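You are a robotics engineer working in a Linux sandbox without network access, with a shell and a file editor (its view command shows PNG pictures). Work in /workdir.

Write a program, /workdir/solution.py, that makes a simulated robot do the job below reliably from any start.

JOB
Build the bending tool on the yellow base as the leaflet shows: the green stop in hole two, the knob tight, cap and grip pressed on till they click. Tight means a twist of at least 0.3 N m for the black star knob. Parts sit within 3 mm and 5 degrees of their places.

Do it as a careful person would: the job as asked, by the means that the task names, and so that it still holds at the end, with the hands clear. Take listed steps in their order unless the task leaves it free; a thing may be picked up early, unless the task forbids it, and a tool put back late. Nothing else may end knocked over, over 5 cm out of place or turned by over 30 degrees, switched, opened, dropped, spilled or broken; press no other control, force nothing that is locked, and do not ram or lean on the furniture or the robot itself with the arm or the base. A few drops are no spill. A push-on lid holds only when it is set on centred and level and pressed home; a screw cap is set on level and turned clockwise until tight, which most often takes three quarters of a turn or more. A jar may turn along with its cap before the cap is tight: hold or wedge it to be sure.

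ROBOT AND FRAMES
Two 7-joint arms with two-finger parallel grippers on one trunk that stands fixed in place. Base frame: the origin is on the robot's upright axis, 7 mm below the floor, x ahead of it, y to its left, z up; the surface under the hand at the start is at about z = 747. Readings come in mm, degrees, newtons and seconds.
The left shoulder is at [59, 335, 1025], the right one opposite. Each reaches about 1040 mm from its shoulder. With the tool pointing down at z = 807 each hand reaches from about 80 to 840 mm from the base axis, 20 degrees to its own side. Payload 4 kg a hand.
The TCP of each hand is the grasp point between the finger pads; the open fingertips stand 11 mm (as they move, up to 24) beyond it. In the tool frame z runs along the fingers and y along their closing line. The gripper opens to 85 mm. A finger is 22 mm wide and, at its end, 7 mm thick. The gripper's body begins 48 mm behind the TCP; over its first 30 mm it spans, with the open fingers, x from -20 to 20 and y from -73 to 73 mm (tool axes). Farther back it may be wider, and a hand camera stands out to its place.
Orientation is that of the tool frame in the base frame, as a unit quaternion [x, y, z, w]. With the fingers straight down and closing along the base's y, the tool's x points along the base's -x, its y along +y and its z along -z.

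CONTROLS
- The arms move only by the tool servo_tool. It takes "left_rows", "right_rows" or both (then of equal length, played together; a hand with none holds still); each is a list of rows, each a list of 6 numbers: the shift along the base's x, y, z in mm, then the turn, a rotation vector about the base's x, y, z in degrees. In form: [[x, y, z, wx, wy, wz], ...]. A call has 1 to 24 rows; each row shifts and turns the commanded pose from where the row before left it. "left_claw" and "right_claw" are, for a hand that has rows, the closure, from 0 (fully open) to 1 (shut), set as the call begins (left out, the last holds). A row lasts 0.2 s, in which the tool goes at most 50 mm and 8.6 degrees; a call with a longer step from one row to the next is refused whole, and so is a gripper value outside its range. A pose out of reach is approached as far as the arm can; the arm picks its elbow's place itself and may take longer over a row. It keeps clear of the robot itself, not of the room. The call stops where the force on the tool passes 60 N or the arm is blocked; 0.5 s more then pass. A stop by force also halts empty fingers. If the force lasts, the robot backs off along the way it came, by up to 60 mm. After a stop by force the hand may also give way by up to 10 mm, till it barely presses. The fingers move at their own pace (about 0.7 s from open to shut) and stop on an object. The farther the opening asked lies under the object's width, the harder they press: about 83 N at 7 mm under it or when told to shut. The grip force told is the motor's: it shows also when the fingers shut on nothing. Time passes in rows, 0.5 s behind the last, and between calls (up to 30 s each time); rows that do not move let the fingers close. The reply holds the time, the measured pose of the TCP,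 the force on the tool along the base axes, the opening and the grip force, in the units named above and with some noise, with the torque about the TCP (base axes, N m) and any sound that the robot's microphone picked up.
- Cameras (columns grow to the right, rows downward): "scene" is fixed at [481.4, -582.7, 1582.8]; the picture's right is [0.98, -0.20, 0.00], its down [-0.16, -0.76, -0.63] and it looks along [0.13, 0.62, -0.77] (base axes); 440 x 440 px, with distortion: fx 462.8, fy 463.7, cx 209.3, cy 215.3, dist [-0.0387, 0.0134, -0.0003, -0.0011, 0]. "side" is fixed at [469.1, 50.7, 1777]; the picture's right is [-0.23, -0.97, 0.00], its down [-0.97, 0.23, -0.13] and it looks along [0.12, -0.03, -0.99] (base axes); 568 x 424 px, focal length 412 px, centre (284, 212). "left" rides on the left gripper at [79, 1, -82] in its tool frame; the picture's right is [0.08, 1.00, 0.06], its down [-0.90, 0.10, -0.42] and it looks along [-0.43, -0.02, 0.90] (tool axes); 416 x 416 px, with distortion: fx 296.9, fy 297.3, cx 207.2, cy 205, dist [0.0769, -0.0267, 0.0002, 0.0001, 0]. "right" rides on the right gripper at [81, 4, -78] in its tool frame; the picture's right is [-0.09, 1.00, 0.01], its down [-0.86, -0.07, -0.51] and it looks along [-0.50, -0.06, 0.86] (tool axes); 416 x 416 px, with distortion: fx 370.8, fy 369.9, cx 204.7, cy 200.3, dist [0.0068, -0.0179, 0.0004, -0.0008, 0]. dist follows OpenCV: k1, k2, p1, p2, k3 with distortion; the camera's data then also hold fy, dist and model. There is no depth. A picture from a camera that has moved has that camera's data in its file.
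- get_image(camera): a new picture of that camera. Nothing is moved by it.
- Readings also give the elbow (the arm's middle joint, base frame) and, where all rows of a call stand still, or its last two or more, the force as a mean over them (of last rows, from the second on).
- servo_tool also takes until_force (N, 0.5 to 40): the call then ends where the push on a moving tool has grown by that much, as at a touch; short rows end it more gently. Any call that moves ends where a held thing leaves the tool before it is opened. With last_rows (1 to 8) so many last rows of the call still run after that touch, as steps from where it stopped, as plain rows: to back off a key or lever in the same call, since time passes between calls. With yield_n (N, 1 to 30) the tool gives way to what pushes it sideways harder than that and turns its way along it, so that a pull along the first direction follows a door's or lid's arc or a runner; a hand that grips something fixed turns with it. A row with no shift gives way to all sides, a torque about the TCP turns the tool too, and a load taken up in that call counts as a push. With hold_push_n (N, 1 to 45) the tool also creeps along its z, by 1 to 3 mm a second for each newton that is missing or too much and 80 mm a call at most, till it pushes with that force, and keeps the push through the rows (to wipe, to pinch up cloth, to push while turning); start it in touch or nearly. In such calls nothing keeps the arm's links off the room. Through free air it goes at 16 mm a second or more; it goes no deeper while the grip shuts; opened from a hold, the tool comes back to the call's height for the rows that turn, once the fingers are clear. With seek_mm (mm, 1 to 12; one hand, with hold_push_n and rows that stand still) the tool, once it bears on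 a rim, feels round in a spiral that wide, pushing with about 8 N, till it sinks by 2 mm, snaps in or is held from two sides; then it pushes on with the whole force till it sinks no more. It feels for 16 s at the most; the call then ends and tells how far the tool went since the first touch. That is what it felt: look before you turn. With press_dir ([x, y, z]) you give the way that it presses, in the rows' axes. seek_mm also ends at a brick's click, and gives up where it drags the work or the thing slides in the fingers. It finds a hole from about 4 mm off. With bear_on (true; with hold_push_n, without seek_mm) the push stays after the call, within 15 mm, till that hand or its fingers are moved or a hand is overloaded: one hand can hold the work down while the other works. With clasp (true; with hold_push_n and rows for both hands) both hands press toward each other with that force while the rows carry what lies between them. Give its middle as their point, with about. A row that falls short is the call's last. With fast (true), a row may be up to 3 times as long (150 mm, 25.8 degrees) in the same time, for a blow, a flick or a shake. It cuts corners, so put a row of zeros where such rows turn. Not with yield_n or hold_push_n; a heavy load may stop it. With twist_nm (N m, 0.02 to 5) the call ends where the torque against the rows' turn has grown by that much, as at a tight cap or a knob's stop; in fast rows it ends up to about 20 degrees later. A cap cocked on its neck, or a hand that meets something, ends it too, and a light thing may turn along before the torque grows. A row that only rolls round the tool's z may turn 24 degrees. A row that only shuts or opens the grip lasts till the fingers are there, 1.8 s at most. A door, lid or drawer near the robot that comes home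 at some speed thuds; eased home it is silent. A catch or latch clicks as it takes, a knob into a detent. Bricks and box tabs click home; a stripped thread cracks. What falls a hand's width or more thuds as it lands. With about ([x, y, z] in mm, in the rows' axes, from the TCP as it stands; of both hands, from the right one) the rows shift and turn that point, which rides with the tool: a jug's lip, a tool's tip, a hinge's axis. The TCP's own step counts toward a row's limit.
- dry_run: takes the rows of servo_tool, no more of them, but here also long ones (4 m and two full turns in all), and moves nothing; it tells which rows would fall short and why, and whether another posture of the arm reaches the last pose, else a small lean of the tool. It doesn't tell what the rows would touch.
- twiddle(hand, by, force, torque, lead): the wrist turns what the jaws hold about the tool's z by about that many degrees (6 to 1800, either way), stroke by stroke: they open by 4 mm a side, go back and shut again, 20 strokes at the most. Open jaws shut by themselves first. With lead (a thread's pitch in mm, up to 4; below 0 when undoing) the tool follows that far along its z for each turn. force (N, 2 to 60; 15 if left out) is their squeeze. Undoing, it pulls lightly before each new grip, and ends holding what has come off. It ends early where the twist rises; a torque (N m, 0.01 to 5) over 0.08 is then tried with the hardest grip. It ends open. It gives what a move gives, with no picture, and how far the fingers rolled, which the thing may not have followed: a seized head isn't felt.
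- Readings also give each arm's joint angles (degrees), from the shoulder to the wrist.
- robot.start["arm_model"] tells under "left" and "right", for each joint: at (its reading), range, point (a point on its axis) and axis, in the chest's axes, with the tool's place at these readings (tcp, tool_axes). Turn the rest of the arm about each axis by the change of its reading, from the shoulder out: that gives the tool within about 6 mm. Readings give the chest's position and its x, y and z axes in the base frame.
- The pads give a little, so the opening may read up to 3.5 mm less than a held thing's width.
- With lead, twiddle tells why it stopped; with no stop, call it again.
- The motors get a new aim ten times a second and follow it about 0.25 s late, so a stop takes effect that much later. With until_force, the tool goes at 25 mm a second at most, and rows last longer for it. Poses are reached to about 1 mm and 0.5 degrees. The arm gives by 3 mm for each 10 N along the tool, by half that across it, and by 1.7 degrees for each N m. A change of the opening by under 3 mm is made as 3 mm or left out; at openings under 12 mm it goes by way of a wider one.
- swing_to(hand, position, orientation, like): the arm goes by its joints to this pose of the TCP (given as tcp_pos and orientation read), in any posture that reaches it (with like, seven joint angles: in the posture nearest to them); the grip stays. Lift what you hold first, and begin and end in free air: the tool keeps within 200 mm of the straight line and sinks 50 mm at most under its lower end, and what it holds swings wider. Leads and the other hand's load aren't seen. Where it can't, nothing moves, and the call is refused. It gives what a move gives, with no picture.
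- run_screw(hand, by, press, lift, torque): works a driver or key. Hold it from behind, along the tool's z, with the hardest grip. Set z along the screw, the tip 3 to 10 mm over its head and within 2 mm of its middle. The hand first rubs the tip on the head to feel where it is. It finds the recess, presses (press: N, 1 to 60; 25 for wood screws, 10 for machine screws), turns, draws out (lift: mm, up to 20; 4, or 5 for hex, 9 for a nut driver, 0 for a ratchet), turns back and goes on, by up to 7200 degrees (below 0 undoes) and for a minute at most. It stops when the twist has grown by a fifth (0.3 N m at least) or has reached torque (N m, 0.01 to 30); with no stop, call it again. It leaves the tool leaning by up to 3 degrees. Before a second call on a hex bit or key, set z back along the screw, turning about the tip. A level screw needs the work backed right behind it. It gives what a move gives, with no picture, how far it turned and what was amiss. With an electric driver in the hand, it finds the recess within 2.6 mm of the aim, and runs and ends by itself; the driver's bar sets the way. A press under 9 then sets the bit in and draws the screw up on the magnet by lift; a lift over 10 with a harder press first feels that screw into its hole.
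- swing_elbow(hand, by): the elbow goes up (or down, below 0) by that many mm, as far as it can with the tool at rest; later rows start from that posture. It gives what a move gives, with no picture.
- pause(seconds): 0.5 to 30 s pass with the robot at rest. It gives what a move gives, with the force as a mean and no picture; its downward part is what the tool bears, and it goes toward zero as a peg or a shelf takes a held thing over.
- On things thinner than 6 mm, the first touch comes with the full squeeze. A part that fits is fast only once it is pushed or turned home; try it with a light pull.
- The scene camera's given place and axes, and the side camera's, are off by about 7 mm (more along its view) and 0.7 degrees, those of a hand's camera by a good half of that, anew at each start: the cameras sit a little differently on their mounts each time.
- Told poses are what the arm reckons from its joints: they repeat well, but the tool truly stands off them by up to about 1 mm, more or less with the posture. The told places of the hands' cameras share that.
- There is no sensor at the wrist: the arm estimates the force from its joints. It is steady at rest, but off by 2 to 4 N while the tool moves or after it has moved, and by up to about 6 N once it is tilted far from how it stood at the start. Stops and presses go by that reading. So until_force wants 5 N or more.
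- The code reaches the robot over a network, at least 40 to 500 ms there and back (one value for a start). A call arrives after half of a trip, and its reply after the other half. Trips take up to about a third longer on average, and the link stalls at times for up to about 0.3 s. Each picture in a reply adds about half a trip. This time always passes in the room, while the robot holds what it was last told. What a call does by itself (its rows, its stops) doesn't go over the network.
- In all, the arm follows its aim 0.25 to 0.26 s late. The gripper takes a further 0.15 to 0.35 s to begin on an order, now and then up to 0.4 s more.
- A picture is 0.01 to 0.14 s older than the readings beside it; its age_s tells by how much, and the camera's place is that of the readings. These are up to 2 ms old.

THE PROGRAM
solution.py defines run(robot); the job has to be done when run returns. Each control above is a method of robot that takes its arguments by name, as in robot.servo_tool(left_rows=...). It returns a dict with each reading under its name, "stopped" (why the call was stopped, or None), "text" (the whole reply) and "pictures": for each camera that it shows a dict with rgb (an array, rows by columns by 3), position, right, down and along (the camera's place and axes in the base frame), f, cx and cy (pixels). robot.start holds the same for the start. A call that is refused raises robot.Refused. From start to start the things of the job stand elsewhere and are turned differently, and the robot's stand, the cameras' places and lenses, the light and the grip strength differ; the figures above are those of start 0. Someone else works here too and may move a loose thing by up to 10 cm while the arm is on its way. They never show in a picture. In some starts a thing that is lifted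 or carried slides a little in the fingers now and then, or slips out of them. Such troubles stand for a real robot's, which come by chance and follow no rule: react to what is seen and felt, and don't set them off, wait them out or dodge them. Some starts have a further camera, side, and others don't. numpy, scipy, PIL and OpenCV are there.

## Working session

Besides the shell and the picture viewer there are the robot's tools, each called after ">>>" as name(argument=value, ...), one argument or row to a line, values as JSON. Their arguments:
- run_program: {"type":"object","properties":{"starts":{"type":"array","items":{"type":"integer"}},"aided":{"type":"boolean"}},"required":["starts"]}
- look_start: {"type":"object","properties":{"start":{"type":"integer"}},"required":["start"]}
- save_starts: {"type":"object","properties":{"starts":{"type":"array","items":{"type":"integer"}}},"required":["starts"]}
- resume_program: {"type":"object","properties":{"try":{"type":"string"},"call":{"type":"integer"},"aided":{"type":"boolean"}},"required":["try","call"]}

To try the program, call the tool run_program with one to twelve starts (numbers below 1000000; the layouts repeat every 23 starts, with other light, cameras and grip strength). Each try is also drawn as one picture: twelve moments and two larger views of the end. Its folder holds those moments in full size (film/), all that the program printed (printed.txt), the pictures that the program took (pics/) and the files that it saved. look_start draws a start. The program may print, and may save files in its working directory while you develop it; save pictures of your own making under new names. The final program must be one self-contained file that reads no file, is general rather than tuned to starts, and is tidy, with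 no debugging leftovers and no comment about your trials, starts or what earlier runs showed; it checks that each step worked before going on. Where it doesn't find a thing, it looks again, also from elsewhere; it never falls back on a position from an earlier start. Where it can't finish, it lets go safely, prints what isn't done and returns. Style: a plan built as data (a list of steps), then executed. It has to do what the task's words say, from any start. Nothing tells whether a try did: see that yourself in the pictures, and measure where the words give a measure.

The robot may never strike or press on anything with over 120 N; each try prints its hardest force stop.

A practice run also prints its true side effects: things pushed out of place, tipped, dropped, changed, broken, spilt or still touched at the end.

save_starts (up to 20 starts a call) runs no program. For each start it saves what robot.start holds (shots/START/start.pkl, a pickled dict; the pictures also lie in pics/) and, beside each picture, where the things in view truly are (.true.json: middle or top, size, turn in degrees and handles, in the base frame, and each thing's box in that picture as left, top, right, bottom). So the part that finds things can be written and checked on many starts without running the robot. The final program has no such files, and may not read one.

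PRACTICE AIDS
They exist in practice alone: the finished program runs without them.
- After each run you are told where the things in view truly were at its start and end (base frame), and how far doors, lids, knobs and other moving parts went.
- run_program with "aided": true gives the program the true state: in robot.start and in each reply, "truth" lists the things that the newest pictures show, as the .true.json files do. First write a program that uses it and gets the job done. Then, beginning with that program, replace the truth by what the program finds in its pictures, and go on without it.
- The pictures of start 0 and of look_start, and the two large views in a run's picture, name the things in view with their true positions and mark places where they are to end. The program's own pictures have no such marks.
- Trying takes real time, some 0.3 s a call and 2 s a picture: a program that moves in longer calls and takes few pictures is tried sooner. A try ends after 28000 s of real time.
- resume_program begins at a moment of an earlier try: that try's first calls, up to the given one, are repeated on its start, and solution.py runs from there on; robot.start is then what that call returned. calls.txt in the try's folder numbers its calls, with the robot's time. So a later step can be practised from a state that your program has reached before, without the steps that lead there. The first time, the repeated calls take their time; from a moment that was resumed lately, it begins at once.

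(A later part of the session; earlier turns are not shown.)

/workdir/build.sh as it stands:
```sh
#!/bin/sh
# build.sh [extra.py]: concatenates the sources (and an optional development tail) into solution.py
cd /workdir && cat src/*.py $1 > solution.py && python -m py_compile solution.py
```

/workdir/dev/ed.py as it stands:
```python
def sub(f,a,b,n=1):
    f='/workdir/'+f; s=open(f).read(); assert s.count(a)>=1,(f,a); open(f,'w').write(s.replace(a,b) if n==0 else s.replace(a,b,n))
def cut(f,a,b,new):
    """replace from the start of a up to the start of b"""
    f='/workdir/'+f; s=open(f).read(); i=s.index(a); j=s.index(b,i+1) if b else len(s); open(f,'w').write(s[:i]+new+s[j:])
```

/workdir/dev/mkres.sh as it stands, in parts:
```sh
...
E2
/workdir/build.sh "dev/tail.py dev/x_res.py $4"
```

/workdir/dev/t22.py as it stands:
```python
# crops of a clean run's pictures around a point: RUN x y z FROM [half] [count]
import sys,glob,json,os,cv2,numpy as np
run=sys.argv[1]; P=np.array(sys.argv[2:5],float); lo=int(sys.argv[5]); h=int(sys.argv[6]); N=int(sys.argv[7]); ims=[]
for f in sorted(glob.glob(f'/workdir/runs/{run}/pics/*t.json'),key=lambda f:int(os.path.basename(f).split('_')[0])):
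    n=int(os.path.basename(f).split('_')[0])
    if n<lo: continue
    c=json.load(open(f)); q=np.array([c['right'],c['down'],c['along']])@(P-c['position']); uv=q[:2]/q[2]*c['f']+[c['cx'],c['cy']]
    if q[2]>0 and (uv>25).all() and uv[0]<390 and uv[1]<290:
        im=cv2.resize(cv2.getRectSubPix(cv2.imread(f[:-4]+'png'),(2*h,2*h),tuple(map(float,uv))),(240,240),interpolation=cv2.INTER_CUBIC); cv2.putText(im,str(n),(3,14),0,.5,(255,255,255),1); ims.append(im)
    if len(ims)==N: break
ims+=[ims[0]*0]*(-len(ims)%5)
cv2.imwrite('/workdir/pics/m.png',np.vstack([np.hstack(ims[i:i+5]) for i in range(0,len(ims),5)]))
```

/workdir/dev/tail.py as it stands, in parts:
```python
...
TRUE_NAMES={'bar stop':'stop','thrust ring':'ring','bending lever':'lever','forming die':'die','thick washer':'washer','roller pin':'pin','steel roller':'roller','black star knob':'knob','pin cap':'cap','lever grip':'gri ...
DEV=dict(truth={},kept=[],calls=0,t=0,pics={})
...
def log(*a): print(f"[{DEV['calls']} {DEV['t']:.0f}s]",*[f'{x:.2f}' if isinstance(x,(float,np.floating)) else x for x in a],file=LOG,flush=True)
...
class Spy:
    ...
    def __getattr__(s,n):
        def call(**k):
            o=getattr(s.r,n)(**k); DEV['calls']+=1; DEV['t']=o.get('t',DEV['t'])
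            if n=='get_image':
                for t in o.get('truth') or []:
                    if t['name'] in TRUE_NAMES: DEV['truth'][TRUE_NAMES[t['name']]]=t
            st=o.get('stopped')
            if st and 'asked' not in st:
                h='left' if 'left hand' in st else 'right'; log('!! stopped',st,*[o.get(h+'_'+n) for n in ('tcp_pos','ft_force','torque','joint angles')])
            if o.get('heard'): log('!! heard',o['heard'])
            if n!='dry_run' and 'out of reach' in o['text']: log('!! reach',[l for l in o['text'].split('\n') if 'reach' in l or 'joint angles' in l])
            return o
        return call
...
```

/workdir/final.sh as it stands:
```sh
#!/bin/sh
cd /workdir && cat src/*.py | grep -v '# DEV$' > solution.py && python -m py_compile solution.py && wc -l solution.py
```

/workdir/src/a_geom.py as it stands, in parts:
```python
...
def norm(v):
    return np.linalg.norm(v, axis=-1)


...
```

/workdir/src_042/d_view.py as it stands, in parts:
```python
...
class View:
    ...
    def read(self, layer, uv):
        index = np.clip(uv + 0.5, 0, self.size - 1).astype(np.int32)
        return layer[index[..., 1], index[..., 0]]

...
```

```bash
cd /workdir && ./lg 045_start201 0 9999 'parked|sight|hover'
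```

```text
89 base [641.22 99.37 738.49] -82.94 0.93 base 0.00 leaflet 0.00 holder 0.69 grip 0.63 stop 0.63 cap 0.62 knob 0.58 rest 0.56 pin 0.54 stand 0.53 roller 0.33
89 washer in stock False
89 == step 4 washer
104 found washer [598.38 205.04 753.28] 90.00 0.48 err [0.1 -0.5 -0.7] tilt 90
118 locate washer [598.67 205.19 754.34] [0.29 0.15 1.06] 90.00 0.53 [0.52] err [0.3 -0.4 0.3] tilt 90
133 locate washer [598.61 205.2 754.4] [-0.06 0.01 0.05] 90.00 0.50 [0.49] err [0.3 -0.3 0.4] tilt 90
133 aside washer inf left cost 3.06 pick yaw 119 slant 42 [437. 39. 75. 26. 35.] place [706. 228. 738.] yaw -90 slant 48 [663. 17. 34. 70. -118.]
139 track 45 [0.13 -1.39 0.] 1.26 0.62 err [0.3 -1.8 0.3] tilt 90
142 track 15 [-0.08 -0.23 0.] -0.19 0.60 err [0.3 -2. 0.3] tilt 90
146 shut -0.45 31.60 31.72 65.8 [-0.17 -0.36 0.] 0.73 err [0.2 -2.3 0.3] tilt 90
150 hold 0.02 [-0.07 -0.01 -0.01] 0.68 31.60 0.10 err [-1.6 -0. 0.6] tilt 90
151 !! stopped stopped in row 9 (left hand): the held thing left the tool [627.1, 230.3, 830.2] [-2.1, 0.5, 1.0] [0.09, -0.15, 0.24] [-41.4, 63.6, -55.9, 92.4, 10.7, 32.1
151 SETBACK the left hand was stopped (stopped in row 9 (left hand): the held thing left the tool) 
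156 == step 4 washer
171 found washer [637.03 191.45 739.38] 0.00 0.58 err [0. -0.5 2.2] tilt 0
185 locate washer [637.22 191.64 739.01] [0.19 0.19 -0.37] 0.00 0.56 [0.78] err [0.2 -0.4 1.8] tilt 0
199 locate washer [636.96 191.64 739.24] [-0.26 -0. 0.75] 0.00 0.57 [0.77] err [-0. -0.4 2.] tilt 0
199 fit washer left cost 0.26 pick yaw -88 slant 12 [583. 36. 4. 48. -77.] place [641. 99. 808.] yaw -8 slant 12 [577. 43. 26. 47. 33.]
204 track 45 [0.66 0.54 0.] 0.00 0.76 err [0.6 0.2 1.3] tilt 0
207 track 15 [-0.06 -0.32 0.] -0.00 0.73 err [0.6 -0.1 1.3] tilt 0
211 shut 0.66 31.20 31.72 65.8 [-0.29 -0.61 0.] 0.58 err [0.3 0.2 0.3] tilt 0
215 hold 0.27 [0.02 0. 0.] 0.55 31.20 -1.50 err [-0.5 0.2 -0.5] tilt 0
220 hold 0.27 [0.02 0. 0.] 0.63 31.20 -0.90 err [-0.1 -0. -0.5] tilt 0
223 hold 0.40 [0.02 0. 0.] 0.66 31.20 -0.20 err [0.1 0.9 -0.6] tilt 0
226 hold 0.42 [0.02 0. 0.] 0.67 31.20 -0.40 err [-0.5 0.3 -1.1] tilt 0
228 !! stopped stopped in row 2 (left hand): the held thing left the tool [640.7, 99.2, 854.3] [-0.1, -0.8, 0.5] [0.04, -0.18, 0.1] [-2.7, 57.5, -55.9, 75.9, 58.0, 63.4, 
228 SETBACK the left hand was stopped (stopped in row 2 (left hand): the held thing left the tool) 
232 == step 4 washer
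243 inspect washer [-0.13 0.95 9.82] 0.13 0.00 0.23 err [16.1 99.3 80.1] tilt 0
286 UNWIND left [-74. 34.5 -74.3 81.5 33. 88.2 -28.6]
315 found washer [624.36 1.97 737.75] 0.00 0.59 err [-0.6 1. 0.5] tilt 0
330 locate washer [624.65 1.41 738.33] [0.29 -0.56 0.58] 0.00 0.53 [0.67] err [-0.3 0.4 1.1] tilt 0
344 locate washer [624.61 1.23 738.31] [-0.04 -0.18 -0.18] 0.00 0.47 [0.58] err [-0.4 0.2 1.1] tilt 0
351 lever 0 -0.27 [-0.1 -0.02 -0.16] 0.58 True err [-0.7 0.5 2.4] tilt 1
351 uncover 30
351 in place lever right cost 4.65 pick yaw -18 slant 40 [527. 39. 80. 48. -119.] place [641. 99. 765.] yaw 12 slant 40 [544. 38. 89. 23. -92.]
356 track 45 [-0.12 -0.81 0.] 0.02 0.75 err [-0.7 -0.3 2.5] tilt 1
359 track 15 [-3.94 0.3 0.] 1.68 0.60 err [-2.4 0.3 2.5] tilt 1
363 shut 0.18 11.20 11.20 66.1 [0.3 -0.33 -0.] 0.66 err [-2. -0. 1.5] tilt 1
384 locate washer [624.76 1.27 738.48] [0.15 0.04 -0.01] 0.00 0.63 [0.81] err [-0.2 0.3 1.3] tilt 0
384 aside washer inf left cost 0.40 pick yaw -115 slant 0 [659. 27. 17. 64. -76.] place [460. 16. 738.] yaw -0 slant 0 [514. 43. 22. 43. 57.]
391 track 45 [0.29 -0.48 0.] 0.00 0.69 err [0.1 -0.2 1.3] tilt 0
394 track 15 [-0.11 -0.16 0.] 0.00 0.69 err [-0.1 -0.4 1.3] tilt 0
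398 shut 0.30 31.60 31.72 65.7 [0.14 -0.01 0.] 0.67 err [0.1 -0.4 0.3] tilt 0
402 hold -0.04 [0.01 0.01 0.01] 0.58 31.60 -1.50 err [0.4 -0.7 -1.1] tilt 0
422 locate washer [459.89 15.89 738.92] [0.02 0.09 0.83] 0.22 0.52 [0.69] err [-0.1 -1.1 1.7] tilt 0
429 lever 0 30.01 [0.01 -0.25 -0.36] 0.53 True err [-1.1 0.3 2.2] tilt 1
429 askew 30.01
429 in place lever right cost 1.34 pick yaw 37 slant 24 [624. 34. 14. 36. 8.] place [641. 99. 765.] yaw 7 slant 24 [543. 43. 47. 32. -58.]
435 track 45 [-0.66 -1.9 0.] 1.13 0.57 err [-0.6 -0.4 2.5] tilt 1
438 track 15 [0.04 0.23 0.] -0.21 0.53 err [-0.7 -0.3 2.5] tilt 1
442 shut 0.19 11.20 11.20 65.6 [0.09 0.71 0.] 0.62 err [-0.7 0.3 2.5] tilt 1
455 lever 0 -0.08 [-0.03 -0.1 -0.12] 0.54 True err [-0.4 0.4 2.4] tilt 1
455 askew -0.08
455 fit washer left cost 0.08 pick yaw -76 slant 0 [514. 43. 22. 43. -19.] place [641. 99. 808.] yaw -98 slant 0 [639. 36. 16. 67. -67.]
463 track 45 [0.44 0.47 -0.] 0.00 0.69 err [0.3 -0.6 1.3] tilt 0
466 track 15 [-0.13 0.08 -0.] 0.00 0.70 err [0.2 -0.5 1.3] tilt 0
470 shut -0.06 31.20 31.72 65.7 [0.62 0.07 0.] 0.64 err [-0.2 -0.5 0.3] tilt 0
474 hold -0.01 [0.01 -0. 0.01] 0.60 31.20 -0.80 err [0.2 -0.1 -0.5] tilt 0
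479 hold 0.26 [0.01 -0. 0.01] 0.58 31.20 -1.20 err [-0.3 -0.3 -0.5] tilt 0
482 hold 0.31 [0.01 -0. 0.01] 0.64 31.20 -0.30 err [-0.3 0.1 -0.9] tilt 0
485 hold 0.35 [0.01 -0. 0.01] 0.63 31.20 -0.20 err [0.6 -0.2 -0.9] tilt 0
488 poke 0 0.54 [-0.04 0.15 0.64] [0.4 -1.8 0.5]
500 inspect washer [0.96 -0.84 1.47] 0.40 0.00 0.57 err [0.2 -0.5 1.8] tilt 1
500 cpu 242.66
```

```bash
cd /workdir && python - <<'E'
exec(open('dev/ed.py').read())
sub('dev/tail.py',"""DEV['truth'][TRUE_NAMES[t['name']]]=t
""","""DEV['truth'][TRUE_NAMES[t['name']]]=t
                    elif 'centre' in t:
                        L=DEV.setdefault('by',[]); m=[u for u in L if u['name']==t['name'] and norm(np.subtract(u['centre'],t['centre']))<40]
                        if m and (m[0]['centre']!=t['centre'] or m[0].get('yaw')!=t.get('yaw')): log('BYSTANDER',t['name'],m[0]['centre'],m[0].get('yaw'),t['centre'],t.get('yaw'),t.get('tilt'))
                        if m: L.remove(m[0])
                        L.append(t)
""")
E
sed -i 's/SETB|/SETB|BYST|/' sm; ./build.sh dev/tail.py
```

```text
(no output)
```

>>> run_program(
  starts=[201,202],
  aided=true,
)

```text
start 201: the program ran to its end; ended at 1580 s after 857 calls; force stops 0; side effects: none; picture: runs/046_start201/film.png
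truly, at the start (base frame, mm): bar stop middle [451.0, 137.0, 769.0], turned -45.0 degrees; thrust ring middle [746.0, 354.0, 749.0], turned 43.0 degrees; bending lever middle [753.0, -72.0, 762.0], turned -157.0 degrees; forming die middle [449.0, -97.0, 749.0], turned -104.0 degrees; thick washer middle [583.0, 330.0, 748.0], turned 92.0 degrees; roller pin middle [462.0, 262.0, 760.0], turned 147.0 degrees; steel roller middle [825.0, -173.0, 747.0], turned 179.0 degrees; black star knob middle [589.0, 410.0, 749.0], turned -47.0 degrees; pin cap middle [767.0, -213.0, 744.0], turned 74.0 degrees; lever grip middle [620.0, -38.0, 750.0], turned -12.0 degrees; plain baluster middle [656.0, -230.0, 829.0], turned -124.0 degrees; twisted baluster middle [703.0, -263.0, 829.0], turned -124.0 degrees; pin holder middle [664.0, 342.0, 746.0], turned -82.0 degrees; plain baluster middle [751.0, -296.0, 829.0], turned -124.0 degrees; bar stand middle [703.0, -263.0, 753.0], turned -124.0 degrees
truly, at the end (base frame, mm): bar stop middle [627.0, 148.0, 775.0], turned -33.0 degrees; thrust ring middle [642.0, 99.0, 760.0], turned -84.0 degrees; bending lever middle [652.0, 22.0, 792.0], turned -83.0 degrees; forming die middle [642.0, 99.0, 796.0], turned -15.0 degrees; thick washer middle [642.0, 99.0, 810.0], turned 7.0 degrees; roller pin middle [648.0, 50.0, 793.0], turned 67.0 degrees; steel roller middle [648.0, 50.0, 797.0], turned -100.0 degrees; black star knob middle [642.0, 99.0, 824.0], turned 170.0 degrees; pin cap middle [648.0, 50.0, 813.0], turned -133.0 degrees; lever grip middle [663.0, -64.0, 816.0], turned -129.0 degrees; head rail middle [625.0, -547.0, 755.0], turned -101.0 degrees; rail rest middle [625.0, -547.0, 744.0], turned -101.0 degrees
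The bending tool is built.

start 202: the program ran to its end; ended at 1669 s after 956 calls; force stops 0; side effects: none; picture: runs/046_start202/film.png
truly, at the start (base frame, mm): bar stop middle [649.0, 282.0, 773.0], turned 0.0 degrees; thrust ring middle [709.0, 179.0, 750.0], turned -63.0 degrees; bending lever middle [765.0, -36.0, 774.0], turned -81.0 degrees; forming die middle [461.0, -108.0, 750.0], turned 152.0 degrees; thick washer middle [544.0, 94.0, 749.0], turned 133.0 degrees; roller pin middle [455.0, 103.0, 762.0], turned -57.0 degrees; steel roller middle [694.0, -289.0, 748.0], turned -29.0 degrees; black star knob middle [341.0, 58.0, 750.0], turned 101.0 degrees; pin cap middle [620.0, -191.0, 745.0], turned 52.0 degrees; lever grip middle [684.0, -153.0, 751.0], turned -26.0 degrees; plain baluster middle [554.0, -432.0, 828.0], turned -126.0 degrees; twisted baluster middle [601.0, -467.0, 828.0], turned -126.0 degrees; pin holder middle [626.0, 137.0, 746.0], turned -63.0 degrees; plain baluster middle [648.0, -501.0, 828.0], turned -126.0 degrees; bar stand middle [601.0, -467.0, 752.0], turned -126.0 degrees
truly, at the end (base frame, mm): bar stop middle [582.0, 11.0, 780.0], turned -7.0 degrees; thrust ring middle [596.0, -45.0, 763.0], turned -161.0 degrees; bending lever middle [604.0, -133.0, 798.0], turned -85.0 degrees; forming die middle [596.0, -45.0, 803.0], turned 147.0 degrees; thick washer middle [597.0, -45.0, 819.0], turned 118.0 degrees; roller pin middle [601.0, -100.0, 800.0], turned -33.0 degrees; steel roller middle [602.0, -101.0, 804.0], turned 108.0 degrees; black star knob middle [596.0, -45.0, 835.0], turned 82.0 degrees; pin cap middle [601.0, -101.0, 823.0], turned -10.0 degrees; lever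 grip middle [612.0, -230.0, 825.0], turned -164.0 degrees; plain baluster middle [554.0, -432.0, 828.0], turned -126.0 degrees; twisted baluster middle [601.0, -467.0, 828.0], turned -126.0 degrees; plain baluster middle [648.0, -501.0, 828.0], turned -126.0 degrees; head rail middle [535.0, -674.0, 756.0], turned -84.0 degrees; rail rest middle [535.0, -674.0, 745.0], turned -84.0 degrees; bar stand middle [601.0, -467.0, 752.0], turned -126.0 degrees
The bending tool is built.
```

```bash
cd /workdir && W=170 ./sm 046 | grep -v askew | head -40
```

```text
## 046_start201 [857 1580s] cpu 111.24
146 aside grip inf left cost 2.47 pick yaw -12 slant 12 [613. 32. 28. 47. 42.] place [574. -3. 750.] yaw -120 slant 12 [616. 32. 4. 55. -87.]
344 BYSTANDER pin holder [664.0, 342.0, 746.0] -82.00 [665.0, 341.0, 746.0] -81.00 0
351 SLID err [0.7 0.6 -1.] tilt 0
601 poke 1 11.16 [0.25 0.27 11.16] [-0.1 -0.1 0.]
## 046_start202 [956 1669s] cpu 136.65
164 aside cap inf right cost 0.34 pick yaw 43 slant 0 [582. 37. 19. 52. 15.] place [511. -232. 738.] yaw -45 slant 0 [466. 47. 25. 37. -80.]
200 aside grip inf right cost 2.70 pick yaw -25 slant 0 [653. 28. 17. 63. -51.] place [369. -20. 752.] yaw 30 slant 0 [481. 46. 24. 39. -35.]
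241 aside lever 10.38 right cost 2.27 pick yaw 9 slant 24 [624. 32. 30. 36. -27.] place [367. 328. 740.] yaw 8 slant 24 [484. 44. 67. 34. -110.]
258 SLID err [2.3 -1.1 -4.5] tilt 1
660 poke 1 11.75 [0.49 -0.62 11.75] [-0.7 1. 1.]
841 poke 1 15.28 [1.1 -0.83 42.2] [-2.4 -1.6 -0.8]
857 poke 6 -0.62 [1.1 -2.53 26.3] [-1.1 -3.7 -2.3]
902 SLID err [1.2 0.6 -2.9] tilt 0
908 SLID err [1.6 0.6 0.9] tilt 0
```

```bash
cd /workdir && ./lg 046_start202 790 875 'parked|sight' | cut -c1-150; python - <<'E'
import pickle
E
python dev/t22.py 045_start201 656 -230 880 1 80 15
```

```text
794 lever 0 0.03 [0.1 0.12 0.13] 0.65 True err [0.6 0.2 1.7] tilt 1
794 inspect cap [0.13 0.55 -0.12] 2.73 0.90 0.71 err [0. 0.9 0.2] tilt 1
794 == step 9 grip
801 lever 0 -0.06 [0.11 0.14 -0.01] 0.67 True err [0.5 0.2 1.6] tilt 1
801 askew -0.06
808 locate grip [370.7 -21.4 752.84] [-0.18 0.12 0.8] 90.11 0.74 [0.67] err [0.5 1. 1.8] tilt 90
808 fit grip left cost 2.35 pick yaw 31 slant 30 [552. 35. 13. 58. 52.] place [611. -230. 790.] yaw 3 slant 60 [651. 21. 87. 66. 115.]
814 track 45 [0.66 0.22 -0.] -0.22 0.66 err [1.2 1.1 1.] tilt 90
817 track 15 [0.44 0.2 -0.] -0.10 0.58 err [1.7 1.2 1.] tilt 90
821 shut 0.44 24.50 27.50 20.0 [1.7 -1.25 -0.] 0.43 err [2.5 1.3 1.] tilt 90
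825 hold -0.04 [-0.1 -0.03 0.04] 0.35 24.50 2.30 err [1.6 0.1 -2.8] tilt 90
830 hold -0.11 [-0.1 -0.03 0.04] 0.47 24.50 -5.10 err [1.3 1.5 -3.5] tilt 3
830 lever 0 -0.62 [0.01 -0.1 -0.] 0.37 False err [-0.5 -0.1 1.6] tilt 1
831 hover [-0.54 -0.42 0.48] [-0.1 0.03 0.17]
833 hold -0.07 [-0.1 -0.03 0.04] 0.45 24.50 -3.20 err [0.6 1.7 -3.6] tilt 3
833 lever 0 2.06 [-0. 0. 0.] 0.14 False err [3.6 0.3 1.6] tilt 1
834 hover [-0.5 0.09 -0.12] [0.17 -0.05 -0.07]
836 hold -0.26 [-0.1 -0.03 0.04] 0.26 26.90 -2.60 err [1.4 1.4 -3.8] tilt 3
836 lever 0 1.63 [-0. 0. 0.] 0.11 False err [3. 0.3 1.6] tilt 1
837 hover [0.39 -0.48 -0.52] [0.17 -0.05 -0.07]
838 poke 0 15.48 [-0.8 -1.23 42.4] [-0.9 0.4 -1.1]
841 poke 1 15.28 [1.1 -0.83 42.2] [-2.4 -1.6 -0.8]
844 poke 2 15.38 [0.3 -0.53 42.3] [-0.4 -0.8 -0.8]
847 poke 3 15.18 [-0.4 -0.43 42.1] [-0.6 -0.1 -1.6]
850 poke 4 12.18 [-0.8 -2.73 39.1] [-0.8 -2.9 -4.7]
853 poke 5 11.68 [-0.5 -2.93 38.6] [-2.4 -1.5 -5.2]
857 poke 6 -0.62 [1.1 -2.53 26.3] [-1.1 -3.7 -2.3]
860 press 12 [600.1 -234.2 864.2] [-9. 3.1 11.2] []
861 press 22 [599.8 -233.8 858.6] [-10.9 5.4 20.1] []
862 press 30 [600. -233.3 847.8] [-13.1 8.1 24.7] []
863 !! heard snap
863 press 36 [600.1 -232.9 841.9] [-17.1 13. 34.6] ['snap']
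```

View /workdir/runs/045_start201/film.png

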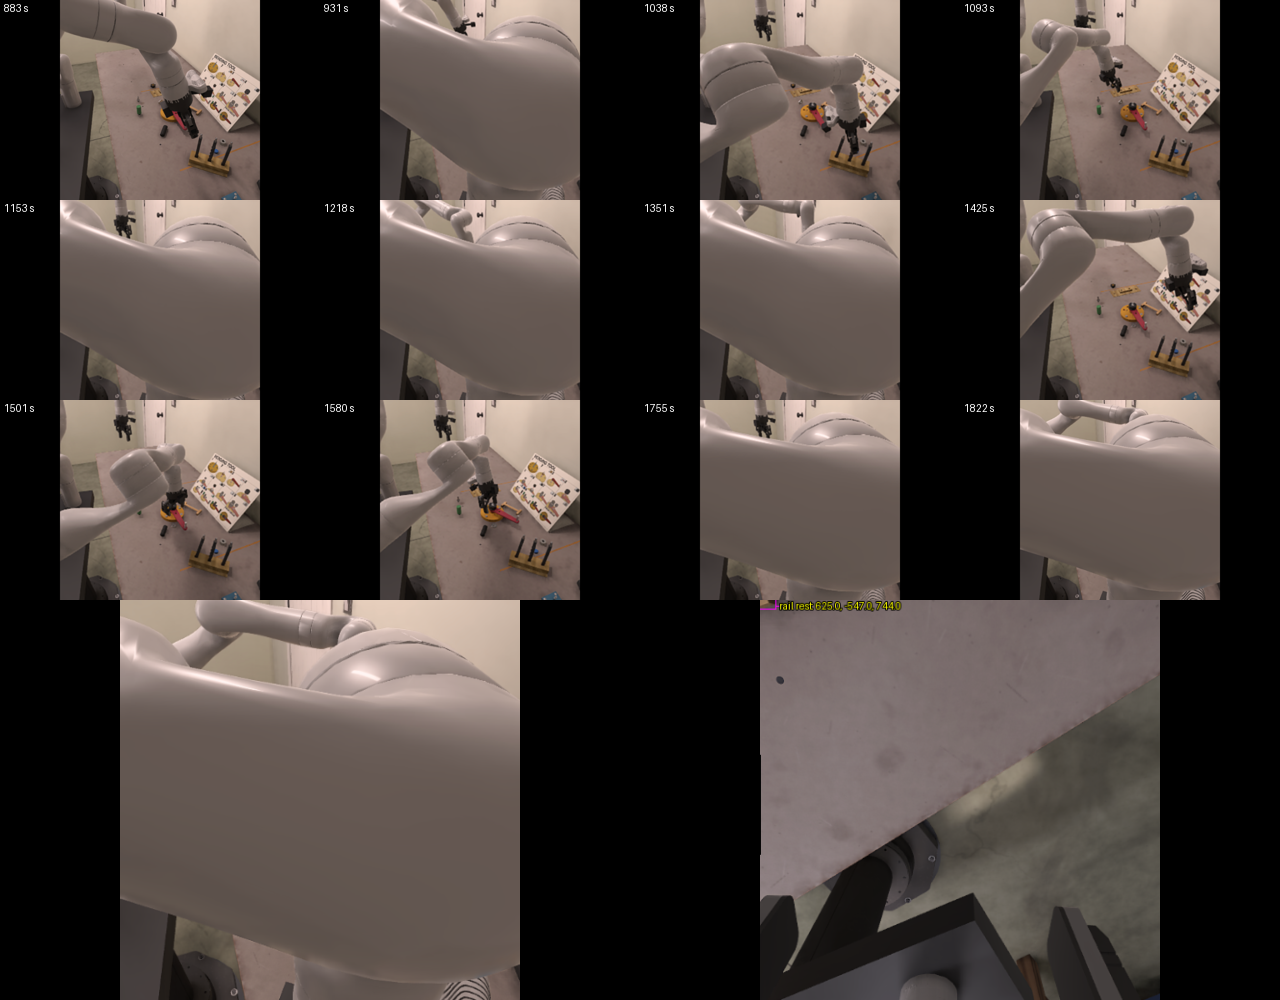

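```bash
cd /workdir && export OMP_NUM_THREADS=1 && ./final.sh && python dev/lint.py; wc solution.py; diff <(cat solution_042.py) solution.py | head -300
```

```text
1985 solution.py
unused def press
unused def screw
unused def straighten
undefined set() longest 135
 1985 11740 97920 solution.py
610c610
<         return bool(self.load) and self.reading('grip_force') > 1.5 and self.opening > 5
---
>         return bool(self.load) and self.reading('grip_force') > 1.5 and self.opening > 3
710c710,711
< LYING = {'lever': 4.7, 'die': 90, 'knob': 90, 'pin': 103.5, 'roller': 90, 'cap': 90, 'grip': 90, 'stop': 90}
---
> REVERSIBLE = 'ring', 'washer', 'die', 'roller'
> LYING = {'lever': 4.7, 'pin': 103.5, **dict.fromkeys((*REVERSIBLE, 'knob', 'cap', 'grip', 'stop'), 90)}
712,713c713,714
<     'die': [(90, 0, ROUND[:15])], 'knob': [(180, 0, ROUND[:5]), (59, 0, ROUND), (90, 0, ROUND)],
<     'pin': [(103.5, 0, ROUND)], 'roller': [(90, 0, ROUND[:15])], 'cap': [(90, 0, ROUND[:15])],
---
>     **dict.fromkeys((*REVERSIBLE, 'cap'), [(90, 0, ROUND[:15])]),
>     'knob': [(180, 0, ROUND[:5]), (59, 0, ROUND), (90, 0, ROUND)], 'pin': [(103.5, 0, ROUND)],
814a816,819
> def reverse(body):
>     return body.at(body.pose.turned(180 * body.pose.R[:, 1], body.middle))
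> 
> 
843a849,852
> def on_rim(part):
>     return part.name in ('ring', 'washer') and abs(part.pose.axis[2]) < 0.1
> 
> 
872,873c881
<         reverse = body.at(body.pose.turned(180 * body.pose.R[:, 1], body.middle))
<         body = max(body, reverse, key=lambda way: (socket if body.name == 'cap' else grooves)(way, views))
---
>         body = max(body, reverse(body), key=lambda way: (socket if body.name == 'cap' else grooves)(way, views))
928c936,937
<     of the clutter, where it is less likely to be; it may lean on something, and steel may mirror the dark."""
---
>     of the clutter, where it is less likely to be; it may lean on something, and steel may mirror the dark.
>     A disc on its rim shows little of its colour and is like any edge, so it is sought on the bare bench only."""
935c944,945
<         trust *= 1.25 - 0.5 * ndimage.binary_dilation(clutter | cells_under(known, bench + 2), iterations=3)
---
>         bare = ~ndimage.binary_dilation(clutter | cells_under(known, bench + 2), iterations=3)
>         trust *= 0.75 + 0.5 * bare
940a951,952
>         if on_rim(bodies[0]):
>             colour = np.minimum(3 * colour, 0.8) * ndimage.binary_erosion(bare, iterations=2) * (height == 0)
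954,956c966,969
<         body, share = fit_loose(guess, views, known if lost else ())
<         resting = lost or ramp(min(abs(body.bottom - bench - height) for _, height, _ in ways), 9, 2)
<         yield merit * resting * np.sqrt(share * max(0, edge_scores(body, views)[0])), body
---
>         propped = lost and not on_rim(guess)
>         body, share = fit_loose(guess, views, known if propped else ())
>         amiss = bench - 3 - body.bottom if propped else min(abs(body.bottom - bench - height) for _, height, _ in ways)
>         yield merit * ramp(amiss, 9, 2) * np.sqrt(share * max(0, edge_scores(body, views)[0])), body
1050a1064,1065
>     'ring': [Grasp(36, -7, ANY_SIDE, ASTRIDE), by_the_ends('ring')],
>     'washer': [Grasp(34, -8, ANY_SIDE, ASTRIDE), by_the_ends('washer')],
1312c1327
<         self.things, self.lost, self.done, self.shunned = {}, {}, [], []
---
>         self.things, self.lost, self.mistaken, self.done, self.shunned = {}, {}, {}, [], []
1413c1428
<         spot, step, mistaken = self.lost.get(name), STEPS[name], []
---
>         spot, step, mistaken = self.lost.get(name), STEPS[name], self.mistaken.setdefault(name, [])
1432c1447
<         self.lost[name] = spot
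---
>         self.lost[name], self.mistaken[name] = spot, []
1583c1598
<         elif lying and name in LYING:
---
>         elif lying:
1613,1614c1628,1629
<         grasps = GRASPS[part.name] + MAKESHIFT_GRASPS.get(part.name, [])
<         ways = {part.name == 'grip', part.name == 'grip' or tumbled(part) and part.name in LYING}
---
>         grasps = GRASPS[part.name] + MAKESHIFT_GRASPS[part.name]
>         ways = {part.name == 'grip', part.name == 'grip' or tumbled(part)}
1618a1634,1642
>     def plan_either_end(self, step):
>         """Plans to set the part aside; if it has like ends and lies on its side, either may be taken for its top."""
>         part, plans = self.things[step.part], []
>         for seen in [part, reverse(part)] if part.name in REVERSIBLE and abs(part.pose.axis[2]) < 0.5 else [part]:
>             self.things[step.part] = seen
>             plans.append((self.plan_aside(step), seen))
>         transfer, self.things[step.part] = min(plans, key=lambda plan: plan[0].cost)
>         return transfer
> 
1624c1648
<             transfer = self.plan_aside(step) if direct > 2.2 else Transfer()
---
>             transfer = self.plan_either_end(step) if direct > 2.2 else Transfer()
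1886a1911,1913
>             if step.part in self.strayed:
>                 self.mistaken[step.part].append(self.things[step.part])
>                 self.lose(step.part)
```

```bash
cd /workdir && cp solution.py solution_047.py && rm -rf src_047 && cp -r src src_047
```

```text
(no output)
```

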